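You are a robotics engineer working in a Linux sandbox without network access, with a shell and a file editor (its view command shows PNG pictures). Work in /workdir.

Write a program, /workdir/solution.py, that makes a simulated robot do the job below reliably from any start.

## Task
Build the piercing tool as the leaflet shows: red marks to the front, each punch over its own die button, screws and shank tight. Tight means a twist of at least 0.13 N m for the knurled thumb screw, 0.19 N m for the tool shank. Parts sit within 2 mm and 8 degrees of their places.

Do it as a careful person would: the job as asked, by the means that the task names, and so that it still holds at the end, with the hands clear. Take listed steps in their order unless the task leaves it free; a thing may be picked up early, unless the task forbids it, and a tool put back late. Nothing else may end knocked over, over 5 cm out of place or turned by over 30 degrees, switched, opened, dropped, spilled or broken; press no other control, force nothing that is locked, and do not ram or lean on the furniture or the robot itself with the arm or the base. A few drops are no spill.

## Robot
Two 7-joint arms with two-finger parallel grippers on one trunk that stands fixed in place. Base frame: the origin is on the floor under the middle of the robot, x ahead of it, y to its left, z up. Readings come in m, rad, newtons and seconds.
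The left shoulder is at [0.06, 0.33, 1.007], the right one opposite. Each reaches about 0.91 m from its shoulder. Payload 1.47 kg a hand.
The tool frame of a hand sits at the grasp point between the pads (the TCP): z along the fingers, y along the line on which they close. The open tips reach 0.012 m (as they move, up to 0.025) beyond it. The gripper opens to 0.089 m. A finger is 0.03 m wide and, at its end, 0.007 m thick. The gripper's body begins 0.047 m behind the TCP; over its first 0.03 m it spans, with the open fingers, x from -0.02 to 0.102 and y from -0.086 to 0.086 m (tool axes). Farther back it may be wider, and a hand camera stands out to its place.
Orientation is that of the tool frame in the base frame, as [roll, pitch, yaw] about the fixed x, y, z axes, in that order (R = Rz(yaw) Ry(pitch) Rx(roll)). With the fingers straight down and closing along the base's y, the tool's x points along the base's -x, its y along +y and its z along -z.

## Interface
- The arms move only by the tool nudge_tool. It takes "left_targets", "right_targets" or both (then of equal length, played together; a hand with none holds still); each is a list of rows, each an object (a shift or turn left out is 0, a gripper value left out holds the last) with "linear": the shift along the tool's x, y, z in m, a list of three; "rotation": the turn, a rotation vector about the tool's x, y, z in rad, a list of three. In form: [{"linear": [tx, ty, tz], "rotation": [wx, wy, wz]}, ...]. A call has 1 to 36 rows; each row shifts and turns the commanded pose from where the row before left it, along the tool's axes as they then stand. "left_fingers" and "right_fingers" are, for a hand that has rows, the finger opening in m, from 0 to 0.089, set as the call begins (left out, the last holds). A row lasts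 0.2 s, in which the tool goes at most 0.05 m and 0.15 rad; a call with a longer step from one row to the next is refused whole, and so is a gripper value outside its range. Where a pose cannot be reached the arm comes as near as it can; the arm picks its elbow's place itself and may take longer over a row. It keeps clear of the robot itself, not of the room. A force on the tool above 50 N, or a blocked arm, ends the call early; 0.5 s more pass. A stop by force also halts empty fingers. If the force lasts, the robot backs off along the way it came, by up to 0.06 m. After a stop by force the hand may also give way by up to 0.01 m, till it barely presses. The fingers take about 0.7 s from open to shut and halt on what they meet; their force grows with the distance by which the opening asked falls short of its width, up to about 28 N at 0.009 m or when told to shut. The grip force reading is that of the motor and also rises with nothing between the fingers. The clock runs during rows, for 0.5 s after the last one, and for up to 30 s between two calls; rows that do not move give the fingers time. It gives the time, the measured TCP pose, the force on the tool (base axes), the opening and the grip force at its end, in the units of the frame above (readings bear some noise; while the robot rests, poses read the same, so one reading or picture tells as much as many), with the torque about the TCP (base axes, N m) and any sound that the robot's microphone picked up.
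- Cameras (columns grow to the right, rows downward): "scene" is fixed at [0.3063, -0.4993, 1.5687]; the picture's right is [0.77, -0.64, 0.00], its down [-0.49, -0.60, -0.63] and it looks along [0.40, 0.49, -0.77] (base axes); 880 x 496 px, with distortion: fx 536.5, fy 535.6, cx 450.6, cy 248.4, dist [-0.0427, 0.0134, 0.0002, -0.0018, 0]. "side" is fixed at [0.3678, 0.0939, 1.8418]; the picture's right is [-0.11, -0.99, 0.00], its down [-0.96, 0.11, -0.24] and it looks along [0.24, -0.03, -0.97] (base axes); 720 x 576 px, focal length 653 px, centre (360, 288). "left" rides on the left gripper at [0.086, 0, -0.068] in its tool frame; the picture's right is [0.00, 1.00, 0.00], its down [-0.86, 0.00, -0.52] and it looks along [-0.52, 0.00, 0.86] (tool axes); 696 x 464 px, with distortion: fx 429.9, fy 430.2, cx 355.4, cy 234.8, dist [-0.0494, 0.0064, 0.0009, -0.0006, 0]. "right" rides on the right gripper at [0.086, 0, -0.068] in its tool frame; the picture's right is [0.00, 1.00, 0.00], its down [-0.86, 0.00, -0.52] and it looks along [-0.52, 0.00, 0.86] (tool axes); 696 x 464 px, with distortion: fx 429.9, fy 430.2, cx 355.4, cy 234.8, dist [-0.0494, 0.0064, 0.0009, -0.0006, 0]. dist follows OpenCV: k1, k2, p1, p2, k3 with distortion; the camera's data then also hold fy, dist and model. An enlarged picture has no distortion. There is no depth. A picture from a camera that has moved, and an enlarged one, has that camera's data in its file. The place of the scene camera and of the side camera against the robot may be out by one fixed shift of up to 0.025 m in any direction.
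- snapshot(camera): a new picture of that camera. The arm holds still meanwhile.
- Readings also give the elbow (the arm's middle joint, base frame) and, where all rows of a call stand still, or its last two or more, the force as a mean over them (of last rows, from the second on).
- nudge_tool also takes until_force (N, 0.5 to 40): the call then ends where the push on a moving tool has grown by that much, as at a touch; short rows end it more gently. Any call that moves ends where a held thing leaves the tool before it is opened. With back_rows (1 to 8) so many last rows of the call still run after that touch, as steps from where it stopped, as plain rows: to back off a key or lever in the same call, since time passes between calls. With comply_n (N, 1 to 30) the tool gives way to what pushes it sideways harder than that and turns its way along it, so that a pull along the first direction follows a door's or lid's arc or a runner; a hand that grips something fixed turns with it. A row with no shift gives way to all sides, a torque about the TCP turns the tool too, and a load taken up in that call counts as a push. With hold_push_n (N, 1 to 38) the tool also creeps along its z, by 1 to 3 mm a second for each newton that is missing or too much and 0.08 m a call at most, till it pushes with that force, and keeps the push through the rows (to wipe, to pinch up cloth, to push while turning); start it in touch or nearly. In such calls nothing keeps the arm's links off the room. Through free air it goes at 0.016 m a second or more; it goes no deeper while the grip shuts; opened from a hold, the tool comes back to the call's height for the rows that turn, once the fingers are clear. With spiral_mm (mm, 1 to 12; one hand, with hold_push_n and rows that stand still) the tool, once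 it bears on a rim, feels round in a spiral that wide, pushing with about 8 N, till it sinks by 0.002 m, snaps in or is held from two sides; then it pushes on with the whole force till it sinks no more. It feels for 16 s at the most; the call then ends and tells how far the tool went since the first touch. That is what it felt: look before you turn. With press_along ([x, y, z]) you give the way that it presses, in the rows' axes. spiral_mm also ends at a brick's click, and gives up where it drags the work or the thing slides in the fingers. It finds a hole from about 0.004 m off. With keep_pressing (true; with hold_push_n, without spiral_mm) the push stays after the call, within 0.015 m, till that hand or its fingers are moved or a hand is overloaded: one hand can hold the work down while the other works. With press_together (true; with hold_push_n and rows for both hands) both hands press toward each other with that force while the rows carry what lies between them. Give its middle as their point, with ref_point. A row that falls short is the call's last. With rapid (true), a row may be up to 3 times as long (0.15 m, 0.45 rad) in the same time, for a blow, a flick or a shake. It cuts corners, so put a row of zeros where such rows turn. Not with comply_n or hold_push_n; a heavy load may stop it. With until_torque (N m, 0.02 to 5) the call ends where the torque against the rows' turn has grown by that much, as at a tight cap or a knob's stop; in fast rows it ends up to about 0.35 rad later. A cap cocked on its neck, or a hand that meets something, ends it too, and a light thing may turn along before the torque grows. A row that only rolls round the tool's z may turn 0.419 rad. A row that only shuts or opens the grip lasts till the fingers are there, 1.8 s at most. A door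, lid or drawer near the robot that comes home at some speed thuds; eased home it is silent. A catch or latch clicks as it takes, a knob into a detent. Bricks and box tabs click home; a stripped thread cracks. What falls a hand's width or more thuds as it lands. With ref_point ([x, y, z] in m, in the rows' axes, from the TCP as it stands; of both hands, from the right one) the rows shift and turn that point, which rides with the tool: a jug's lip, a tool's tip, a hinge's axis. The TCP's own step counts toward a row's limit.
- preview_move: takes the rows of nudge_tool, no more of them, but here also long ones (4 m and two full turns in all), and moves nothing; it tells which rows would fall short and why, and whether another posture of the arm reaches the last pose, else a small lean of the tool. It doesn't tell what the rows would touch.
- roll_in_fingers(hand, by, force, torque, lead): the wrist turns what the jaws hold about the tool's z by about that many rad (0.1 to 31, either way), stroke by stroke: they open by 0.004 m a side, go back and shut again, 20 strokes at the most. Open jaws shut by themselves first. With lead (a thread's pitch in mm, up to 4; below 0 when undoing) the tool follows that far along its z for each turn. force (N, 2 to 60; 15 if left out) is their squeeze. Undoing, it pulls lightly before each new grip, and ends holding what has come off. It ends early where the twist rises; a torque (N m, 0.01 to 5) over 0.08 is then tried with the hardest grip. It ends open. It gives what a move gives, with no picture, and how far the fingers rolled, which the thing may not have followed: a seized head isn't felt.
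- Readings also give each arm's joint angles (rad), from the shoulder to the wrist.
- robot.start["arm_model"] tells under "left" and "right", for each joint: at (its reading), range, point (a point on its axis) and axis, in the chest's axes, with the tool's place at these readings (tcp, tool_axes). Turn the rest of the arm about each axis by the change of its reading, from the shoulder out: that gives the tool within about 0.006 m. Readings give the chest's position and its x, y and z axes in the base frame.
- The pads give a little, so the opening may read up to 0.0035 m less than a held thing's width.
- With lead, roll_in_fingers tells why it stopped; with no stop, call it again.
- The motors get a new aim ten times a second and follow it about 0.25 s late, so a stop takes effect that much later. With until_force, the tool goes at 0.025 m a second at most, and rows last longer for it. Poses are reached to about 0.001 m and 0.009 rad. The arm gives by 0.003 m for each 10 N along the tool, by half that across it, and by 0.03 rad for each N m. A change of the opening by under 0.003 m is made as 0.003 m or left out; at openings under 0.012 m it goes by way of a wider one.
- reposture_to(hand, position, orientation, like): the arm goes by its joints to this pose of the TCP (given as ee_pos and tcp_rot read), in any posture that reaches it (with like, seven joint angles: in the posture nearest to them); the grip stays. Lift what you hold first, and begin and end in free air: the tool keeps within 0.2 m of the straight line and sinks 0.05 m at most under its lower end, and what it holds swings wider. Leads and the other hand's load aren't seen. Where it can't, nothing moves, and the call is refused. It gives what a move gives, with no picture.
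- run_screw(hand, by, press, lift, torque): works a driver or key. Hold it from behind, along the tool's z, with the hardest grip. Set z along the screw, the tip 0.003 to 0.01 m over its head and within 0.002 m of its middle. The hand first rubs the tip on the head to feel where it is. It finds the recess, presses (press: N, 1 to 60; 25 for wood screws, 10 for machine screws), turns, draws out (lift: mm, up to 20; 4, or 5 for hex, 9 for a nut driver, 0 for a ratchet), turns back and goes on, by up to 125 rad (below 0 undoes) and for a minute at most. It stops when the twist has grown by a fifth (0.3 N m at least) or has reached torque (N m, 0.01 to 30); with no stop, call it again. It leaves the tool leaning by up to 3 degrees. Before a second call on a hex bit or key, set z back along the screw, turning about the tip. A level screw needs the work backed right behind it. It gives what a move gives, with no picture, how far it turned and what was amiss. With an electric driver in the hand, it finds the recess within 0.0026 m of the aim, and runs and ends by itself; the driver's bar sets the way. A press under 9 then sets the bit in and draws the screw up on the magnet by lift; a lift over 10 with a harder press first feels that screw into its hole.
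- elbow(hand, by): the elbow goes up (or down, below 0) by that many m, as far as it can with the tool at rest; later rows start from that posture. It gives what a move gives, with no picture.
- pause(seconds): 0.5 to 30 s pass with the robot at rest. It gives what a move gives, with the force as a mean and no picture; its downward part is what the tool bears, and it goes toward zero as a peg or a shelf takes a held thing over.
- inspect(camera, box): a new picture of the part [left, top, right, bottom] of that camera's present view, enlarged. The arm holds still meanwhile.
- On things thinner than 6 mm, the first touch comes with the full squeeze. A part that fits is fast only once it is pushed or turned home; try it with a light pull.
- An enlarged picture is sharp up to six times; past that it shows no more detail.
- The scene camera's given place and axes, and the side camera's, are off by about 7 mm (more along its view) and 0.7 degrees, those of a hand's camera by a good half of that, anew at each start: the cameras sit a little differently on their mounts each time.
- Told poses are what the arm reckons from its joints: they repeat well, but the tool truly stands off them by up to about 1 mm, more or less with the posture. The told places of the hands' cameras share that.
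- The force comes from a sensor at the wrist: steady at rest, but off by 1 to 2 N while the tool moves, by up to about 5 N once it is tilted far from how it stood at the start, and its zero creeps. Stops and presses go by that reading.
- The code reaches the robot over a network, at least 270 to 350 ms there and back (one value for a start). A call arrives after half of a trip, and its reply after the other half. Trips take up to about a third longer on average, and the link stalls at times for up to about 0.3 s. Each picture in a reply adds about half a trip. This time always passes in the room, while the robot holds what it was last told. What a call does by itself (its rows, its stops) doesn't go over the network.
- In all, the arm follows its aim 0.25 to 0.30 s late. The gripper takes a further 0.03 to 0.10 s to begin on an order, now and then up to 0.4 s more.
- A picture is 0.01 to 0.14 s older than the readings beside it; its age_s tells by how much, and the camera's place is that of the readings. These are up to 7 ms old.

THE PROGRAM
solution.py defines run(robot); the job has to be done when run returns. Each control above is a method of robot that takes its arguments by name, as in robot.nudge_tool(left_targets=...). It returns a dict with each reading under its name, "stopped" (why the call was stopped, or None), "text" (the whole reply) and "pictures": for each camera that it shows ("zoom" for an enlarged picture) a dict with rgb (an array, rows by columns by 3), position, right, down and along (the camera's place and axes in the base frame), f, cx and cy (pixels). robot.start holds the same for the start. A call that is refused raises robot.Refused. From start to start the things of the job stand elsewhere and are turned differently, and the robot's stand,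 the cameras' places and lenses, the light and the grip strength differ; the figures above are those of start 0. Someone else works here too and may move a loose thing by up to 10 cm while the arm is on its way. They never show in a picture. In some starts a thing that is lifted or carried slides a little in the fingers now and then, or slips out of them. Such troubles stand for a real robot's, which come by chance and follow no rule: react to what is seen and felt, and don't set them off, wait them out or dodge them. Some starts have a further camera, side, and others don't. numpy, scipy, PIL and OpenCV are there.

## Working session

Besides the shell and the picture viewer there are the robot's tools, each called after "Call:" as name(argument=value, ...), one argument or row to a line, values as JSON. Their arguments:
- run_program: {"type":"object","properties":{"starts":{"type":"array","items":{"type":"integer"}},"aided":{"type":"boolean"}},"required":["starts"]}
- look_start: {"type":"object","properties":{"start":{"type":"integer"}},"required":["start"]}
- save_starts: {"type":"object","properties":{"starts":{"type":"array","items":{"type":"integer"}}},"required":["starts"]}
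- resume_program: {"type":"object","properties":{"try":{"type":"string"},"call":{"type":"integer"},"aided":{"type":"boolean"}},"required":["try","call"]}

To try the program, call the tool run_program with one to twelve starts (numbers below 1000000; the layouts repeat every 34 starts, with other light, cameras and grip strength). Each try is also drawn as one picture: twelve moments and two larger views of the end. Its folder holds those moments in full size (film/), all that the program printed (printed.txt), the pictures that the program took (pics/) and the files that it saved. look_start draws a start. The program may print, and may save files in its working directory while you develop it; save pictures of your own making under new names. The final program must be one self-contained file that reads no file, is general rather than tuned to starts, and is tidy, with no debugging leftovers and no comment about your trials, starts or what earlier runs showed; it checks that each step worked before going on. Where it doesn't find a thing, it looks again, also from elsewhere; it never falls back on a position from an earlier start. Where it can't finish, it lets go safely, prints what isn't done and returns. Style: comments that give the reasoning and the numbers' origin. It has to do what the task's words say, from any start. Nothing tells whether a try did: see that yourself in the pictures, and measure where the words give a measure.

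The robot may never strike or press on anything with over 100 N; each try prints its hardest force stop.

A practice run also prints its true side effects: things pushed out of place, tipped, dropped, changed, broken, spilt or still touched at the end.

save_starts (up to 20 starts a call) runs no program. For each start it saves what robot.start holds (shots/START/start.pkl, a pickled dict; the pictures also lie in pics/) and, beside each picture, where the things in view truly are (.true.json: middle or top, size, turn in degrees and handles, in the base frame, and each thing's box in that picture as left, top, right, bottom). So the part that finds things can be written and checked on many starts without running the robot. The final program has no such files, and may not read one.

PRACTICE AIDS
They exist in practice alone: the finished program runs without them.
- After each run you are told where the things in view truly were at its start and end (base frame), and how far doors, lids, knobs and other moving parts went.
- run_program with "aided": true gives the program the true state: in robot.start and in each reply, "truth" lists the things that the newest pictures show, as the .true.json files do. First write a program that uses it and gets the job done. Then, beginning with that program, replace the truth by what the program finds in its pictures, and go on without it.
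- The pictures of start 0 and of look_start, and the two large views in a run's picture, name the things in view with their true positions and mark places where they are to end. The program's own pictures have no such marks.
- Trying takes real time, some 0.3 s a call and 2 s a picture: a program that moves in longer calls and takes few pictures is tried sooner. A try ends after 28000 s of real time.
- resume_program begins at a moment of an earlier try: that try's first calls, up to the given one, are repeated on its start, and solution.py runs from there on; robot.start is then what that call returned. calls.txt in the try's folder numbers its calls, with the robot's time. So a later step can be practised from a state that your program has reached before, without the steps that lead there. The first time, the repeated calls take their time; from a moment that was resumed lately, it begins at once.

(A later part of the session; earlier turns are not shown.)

```bash
cd /workdir; sed -n 420,660p src/h_job.py
```

```text
            return np.hypot(*(arm.tool - above)[:2, 3])
        self.travel(arm, shifted(plan.place.frame, EZ * entry) @ inverse(self.in_hand))
        goal = self.line_up(part, plan)
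        arm.move(shifted(goal, EZ * (entry + 10 * MM)) @ inverse(self.in_hand), 0.6)
        hover()
        # The chamfers catch within about 1 mm. If two tries fail, try in a ring round the spot,
        # every other time in a wider one. A profile whose turn is not well known is tried turned, too.
        offsets = [at_mm(yaw=yaw * DEG) for yaw in (8, -8) if (part.fallen or part.is_punch) and part.turns < ROUND]
        radius, step = (2.5, 30) if self.troubles % 2 else (1.3, 60)
        offsets += [at_mm(yaw=yaw * DEG) @ at_mm(side * radius, yaw=-yaw * DEG)
                    for yaw in range(0, 180, step) for side in (1, -1)]
        for attempt, offset in enumerate([pose(), pose()] + offsets):
            # Each miss may have shifted it in the fingers, so each try is measured anew.
            goal = self.line_up(part, plan, attempt > 0 or self.troubles > 0) @ offset
            note('miss', ds(goal, arm.tool @ self.in_hand))
            if miss() > 0.45 * MM or not entry + MM < height() < entry + 6 * MM:
                hover()
            if miss() > 1.2 * MM:
                continue
            # A chamfer that has caught pushes the hand toward the hole, so it goes on from where that stops it.
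            for _ in range(3):
                if lower() < 0.7 * MM or not arm.stopped or height() < plan.drop + 2 * MM:
                    break
            if height() < max(plan.drop + 2 * MM, entry - 8 * MM):
                break
            arm.lift(entry + 4 * MM - height())
        else:
            raise Trouble('it does not go in')
        stuck = height() > plan.drop + 2.5 * MM
        self.let_go(arm, goal @ inverse(offset), arm.load + 2 * RELEASE)
        if stuck:
            raise Trouble('it has not gone right down')

    def locate(self, part, arm, heights=(0,)):
        """Where a picture shows a part that should be at its frame, or at one of these heights above it."""
        hidden = self.scene.screens(part)
        view = arm.look(carry(part.frame, part.shape.hull), 15 * MM + max(heights) / 3)
        doubt = (0.7 * MM, 0.7 * MM, 2 * MM, 0.3 * DEG, 0.3 * DEG, DEG)
        fits = [fit([view], part.shape, shifted(part.frame, EZ * height), SEARCH[3:] + (0.2,), doubt, hidden)
                for height in heights]
        if fits[0].support < 0.55:
            fits[0] = fit_around(view, part.shape, part.frame, doubt, hidden)
        # A picture from above tells heights poorly, so another than the expected one has to show plainly.
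        frame = turned_to_lines(view, part.shape, max(fits, key=lambda found: found.support + 0.1 * (found is fits[0])).frame)
        score = likeness([view], part.shape, frame, hidden, 0.1)
        note('placed', ds(part.frame, frame), round(score, 2), [round(f.support, 2) for f in fits[:5]], view=view, shape=part.shape, frame=frame, hidden=hidden)
        if score < 0.4 or np.hypot(*(frame - part.frame)[:2, 3]) > 3 * MM:
            raise Trouble('it is not seen in its seat')
        return frame

    def check_seated(self, part, arm):
        if self.locate(part, arm, np.arange(0, part.entry, 4 * MM))[2, 3] > part.frame[2, 3] + 2.5 * MM:
            raise Trouble('it has not gone right down')

    def square_up(self, part):
        """Feel that a button is right down, and turn it back under the fingertips if it spun as it dropped.

        Its flat leaves it about 10 degrees of play each way, which is more than the job allows.
        """
        arm, tool = Planner(self.arms, self.scene, part).touch()
        down = False
        for attempt in range(7):
            self.travel(arm, part.frame @ tool, 25 * MM)
            seen = self.locate(part, arm)
            error = wrap(yaw_of(seen) - yaw_of(part.frame))
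            if down and abs(error) < (2.2 + attempt / 3) * DEG:
                return
            middle = pose([*seen[:2, 3], part.frame[2, 3]], part.frame[:3, :3])
            arm.move(middle @ at_mm(z=14) @ tool, fingers=0)
            # The last 4 mm press with about 4 N. The button follows two thirds of the turn.
            arm.follow([middle @ at_mm(z=z) @ tool for z in (10, 6, 3, 0, -2, -4, -4)]
                       + [middle @ at_mm(z=-4, yaw=-share * error) @ tool for share in (0.4, 0.8, 1.2, 1.5, 1.5)])
            # A button that stands proud stops the tips higher, and an empty seat not at all.
            down = -2.7 * MM < (arm.tool @ inverse(tool) - middle)[2, 3] < 2 * MM
            note('pressed', error / DEG, ds(middle, arm.tool @ inverse(tool)), arm.force)
            arm.lift(20 * MM)
        raise Trouble('it does not sit square in its seat')

    def reach_to_turn(self, part, stroke, seat):
        """Bring the open hand round a part that stands in or over its seat. Returns the fingers' gap."""
        part.frame, gap = pose(part.frame[:3, 3], seat[:3, :3]), stroke.width + 2 * ROOM
        note('strokes', stroke.cost, stroke.arm.name, stroke.angle / DEG, np.arcsin(stroke.tool[2, 0]) / DEG, stroke.tool[:3, 3] * 1e3)
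        self.reach_for(part, stroke.arm, stroke.tool, gap)
        part.frame = pose(part.frame[:3, 3], seat[:3, :3])
        return gap

    @staticmethod
    def close_to_turn(stroke):
        stroke.arm.set_fingers(0)
        if abs(stroke.arm.gap - stroke.width) > 2.5 * MM:
            raise Trouble('the fingers did not close on it as they should')

    def centre(self, part):
        """Turn a punch against its stop, where the pads slip on, and back to the middle of its play.

        Its round head hides how it has turned in the fingers and as it dropped. The oblong
        one has 10 degrees of play each way, which is more than the job allows.
        """
        seat, far = part.frame, 3 * part.play
        stroke = Planner(self.arms, self.scene, part, choice=HEAD_GRIPS).stroke(seat, far, far)
        arm, gap = stroke.arm, self.reach_to_turn(part, stroke, seat)
        self.close_to_turn(stroke)
        arm.follow(swing(part, stroke, 0, far, 0.6))
        note('at the stop', arm.force, arm.torque, arm.gap)
        arm.follow(swing(part, stroke, far, far - part.play, 0.3))
        arm.set_fingers(gap)
        part.frame = seat
        self.withdraw(arm, self.rise_over(part, arm.tool, gap))
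        self.check_seated(part, arm)

    def tighten(self, part):
        """Run a threaded part down in strokes, till the wrist feels more than the twist asked for."""
        seat = shifted(self.scene.seat_of(part).frame, -EZ * part.thread)
        stroke = Planner(self.arms, self.scene, part).stroke(seat, LAST_STROKE)
        arm, gap, firm = stroke.arm, self.reach_to_turn(part, stroke, seat), 0
        # The threads are about five turns long.
        for count in range(int(9 * 2 * np.pi / stroke.angle)):
            self.close_to_turn(stroke)
            if firm == 3:
                # A stop by torque swings the hand back, so the last stroke has none, and lets go while it turns.
                arm.follow(swing(part, stroke, 0, 0.85 * LAST_STROKE, 0.6))
                note('last stroke', arm.force, arm.torque)
                arm.follow(swing(part, stroke, 0.85 * LAST_STROKE, LAST_STROKE, 0.3), fingers=gap)
                return self.withdraw(arm, self.rise_over(part, arm.tool, gap))
            stop = arm.follow(swing(part, stroke, 0, stroke.angle), until_torque=1.08 * part.twist)
            angle = np.pi / 2 - wrap(yaw_of(arm.tool @ inverse(seat @ stroke.tool)) + np.pi / 2)
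            # The pull that ends on letting go shows where the axis truly is: the arm gives 0.15 mm for each newton.
            pull = arm.force
            arm.set_fingers(gap)
            note('stroke %d turned %.0f' % (count, angle / DEG), pull - arm.force, part.frame[:3, 3] * 1e3, stop and stop[:50])
            part.frame = shifted(part.frame, (pull - arm.force) * [0.07 * MM, 0.07 * MM, 0])
            arm.follow(swing(part, stroke, angle, 0))
            if stop or count % 3 == 2:
                with suppress(Trouble):
                    part.frame[2, 3] = max(self.locate(part, arm)[2, 3], seat[2, 3])
                arm.follow(swing(part, stroke, 0, 0))
            # It is tight if it is right down and three strokes have met the twist. Not every
            # stroke does then, for the pads slip over the knurl at little more than that.
            firm += 'torque' in (stop or '') and part.frame[2, 3] < seat[2, 3] + 2.5 * MM
        raise Trouble('it does not get tight')

    # ---- the whole

    def plan(self, part, regrip=False):
        held = self.held and Grip(inverse(self.in_hand), self.arm.load, np.zeros(ROUND))
        return Planner(self.arms, self.scene, part, held).next_move(regrip)

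    def advance(self, part):
        """Make the next move with a part."""
        if not part.seated:
            # A grip that has failed twice is changed.
            plan = self.plan(part, regrip=self.troubles % 3 == 2)
            note(part.name, desc(plan, part))
            if isinstance(plan, Push):
                return self.push(part, plan)
            if not self.held:
                self.take(part, plan)
            if plan.place.guide is None:
                return self.set_down(part, plan)
            self.insert(part, plan)
            if plan.place.guide.name != part.guide:
                return
            if not part.shape.lines:
                self.check_seated(part, plan.arm)
            # Each arm has its own small error, so the place that both go by is the one by design.
            part.frame, part.seated = plan.place.frame, True
        if part.shape.lines:
            self.square_up(part)
        if part.play:
            self.centre(part)
        if part.twist:
            self.tighten(part)
        part.done = True

    def take_stock(self, part):
        """After trouble: see whether the part is still in the hand, and else where it is."""
        arm = self.arm
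        if self.held:
            part.frame, arm.load = arm.tool @ self.in_hand, None
            arm.set_fingers(0)
            if arm.gap > 5 * MM:
                arm.load = arm.gap
                return
            self.held = None
        if not arm.parked:
            arm.set_fingers(max(arm.gap + 2 * RELEASE, 13 * MM))
            self.withdraw(arm, 30 * MM)
        self.find(part)
        part.seated = self.scene.is_seated(part)
        if part.seated:
            seat = self.scene.seat_of(part).frame
            part.frame = shifted(seat, EZ * np.clip(part.frame[2, 3] - seat[2, 3], -part.thread, 0))

    def fit_part(self, part):
        self.troubles, unsure = 0, part.frame is None
        for arm in self.arms:
            arm.tried = []
        for _ in range(16):
            try:
                if unsure:
                    self.take_stock(part)
                unsure = False
                self.advance(part)
            except (Trouble, self.robot.Refused) as trouble:
                print(f'{part.name}: {trouble}')
                note('TROUBLE', part.name, trouble)
                self.troubles, unsure = self.troubles + 1, True
            if part.done or self.troubles > 7:
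                break
        return part.done

    def stand_clear(self):
        """Put down what is still held and take the hands away."""
        if self.held:
            with suppress(Trouble, self.robot.Refused):
                plan = self.plan(self.held, regrip=True)
                (self.insert if plan.place.guide else self.set_down)(self.held, plan)
        with suppress(Trouble, self.robot.Refused):
            self.travel(self.arm, self.arm.park)


def run(robot):
    job = Job(robot)
    try:
        job.survey()
        # Each step rests on those before it, so the first that fails ends the work.
        if all(job.fit_part(part) for part in job.scene.parts) and job.pushed:
            job.put_rack_back()
    except (Trouble, robot.Refused) as trouble:
        print(f'Stopped: {trouble}')
    job.stand_clear()
    undone = [part.name for part in job.scene.parts if not part.done]
    print('Not done: ' + ', '.join(undone) if undone else 'The piercing tool is built.')
```

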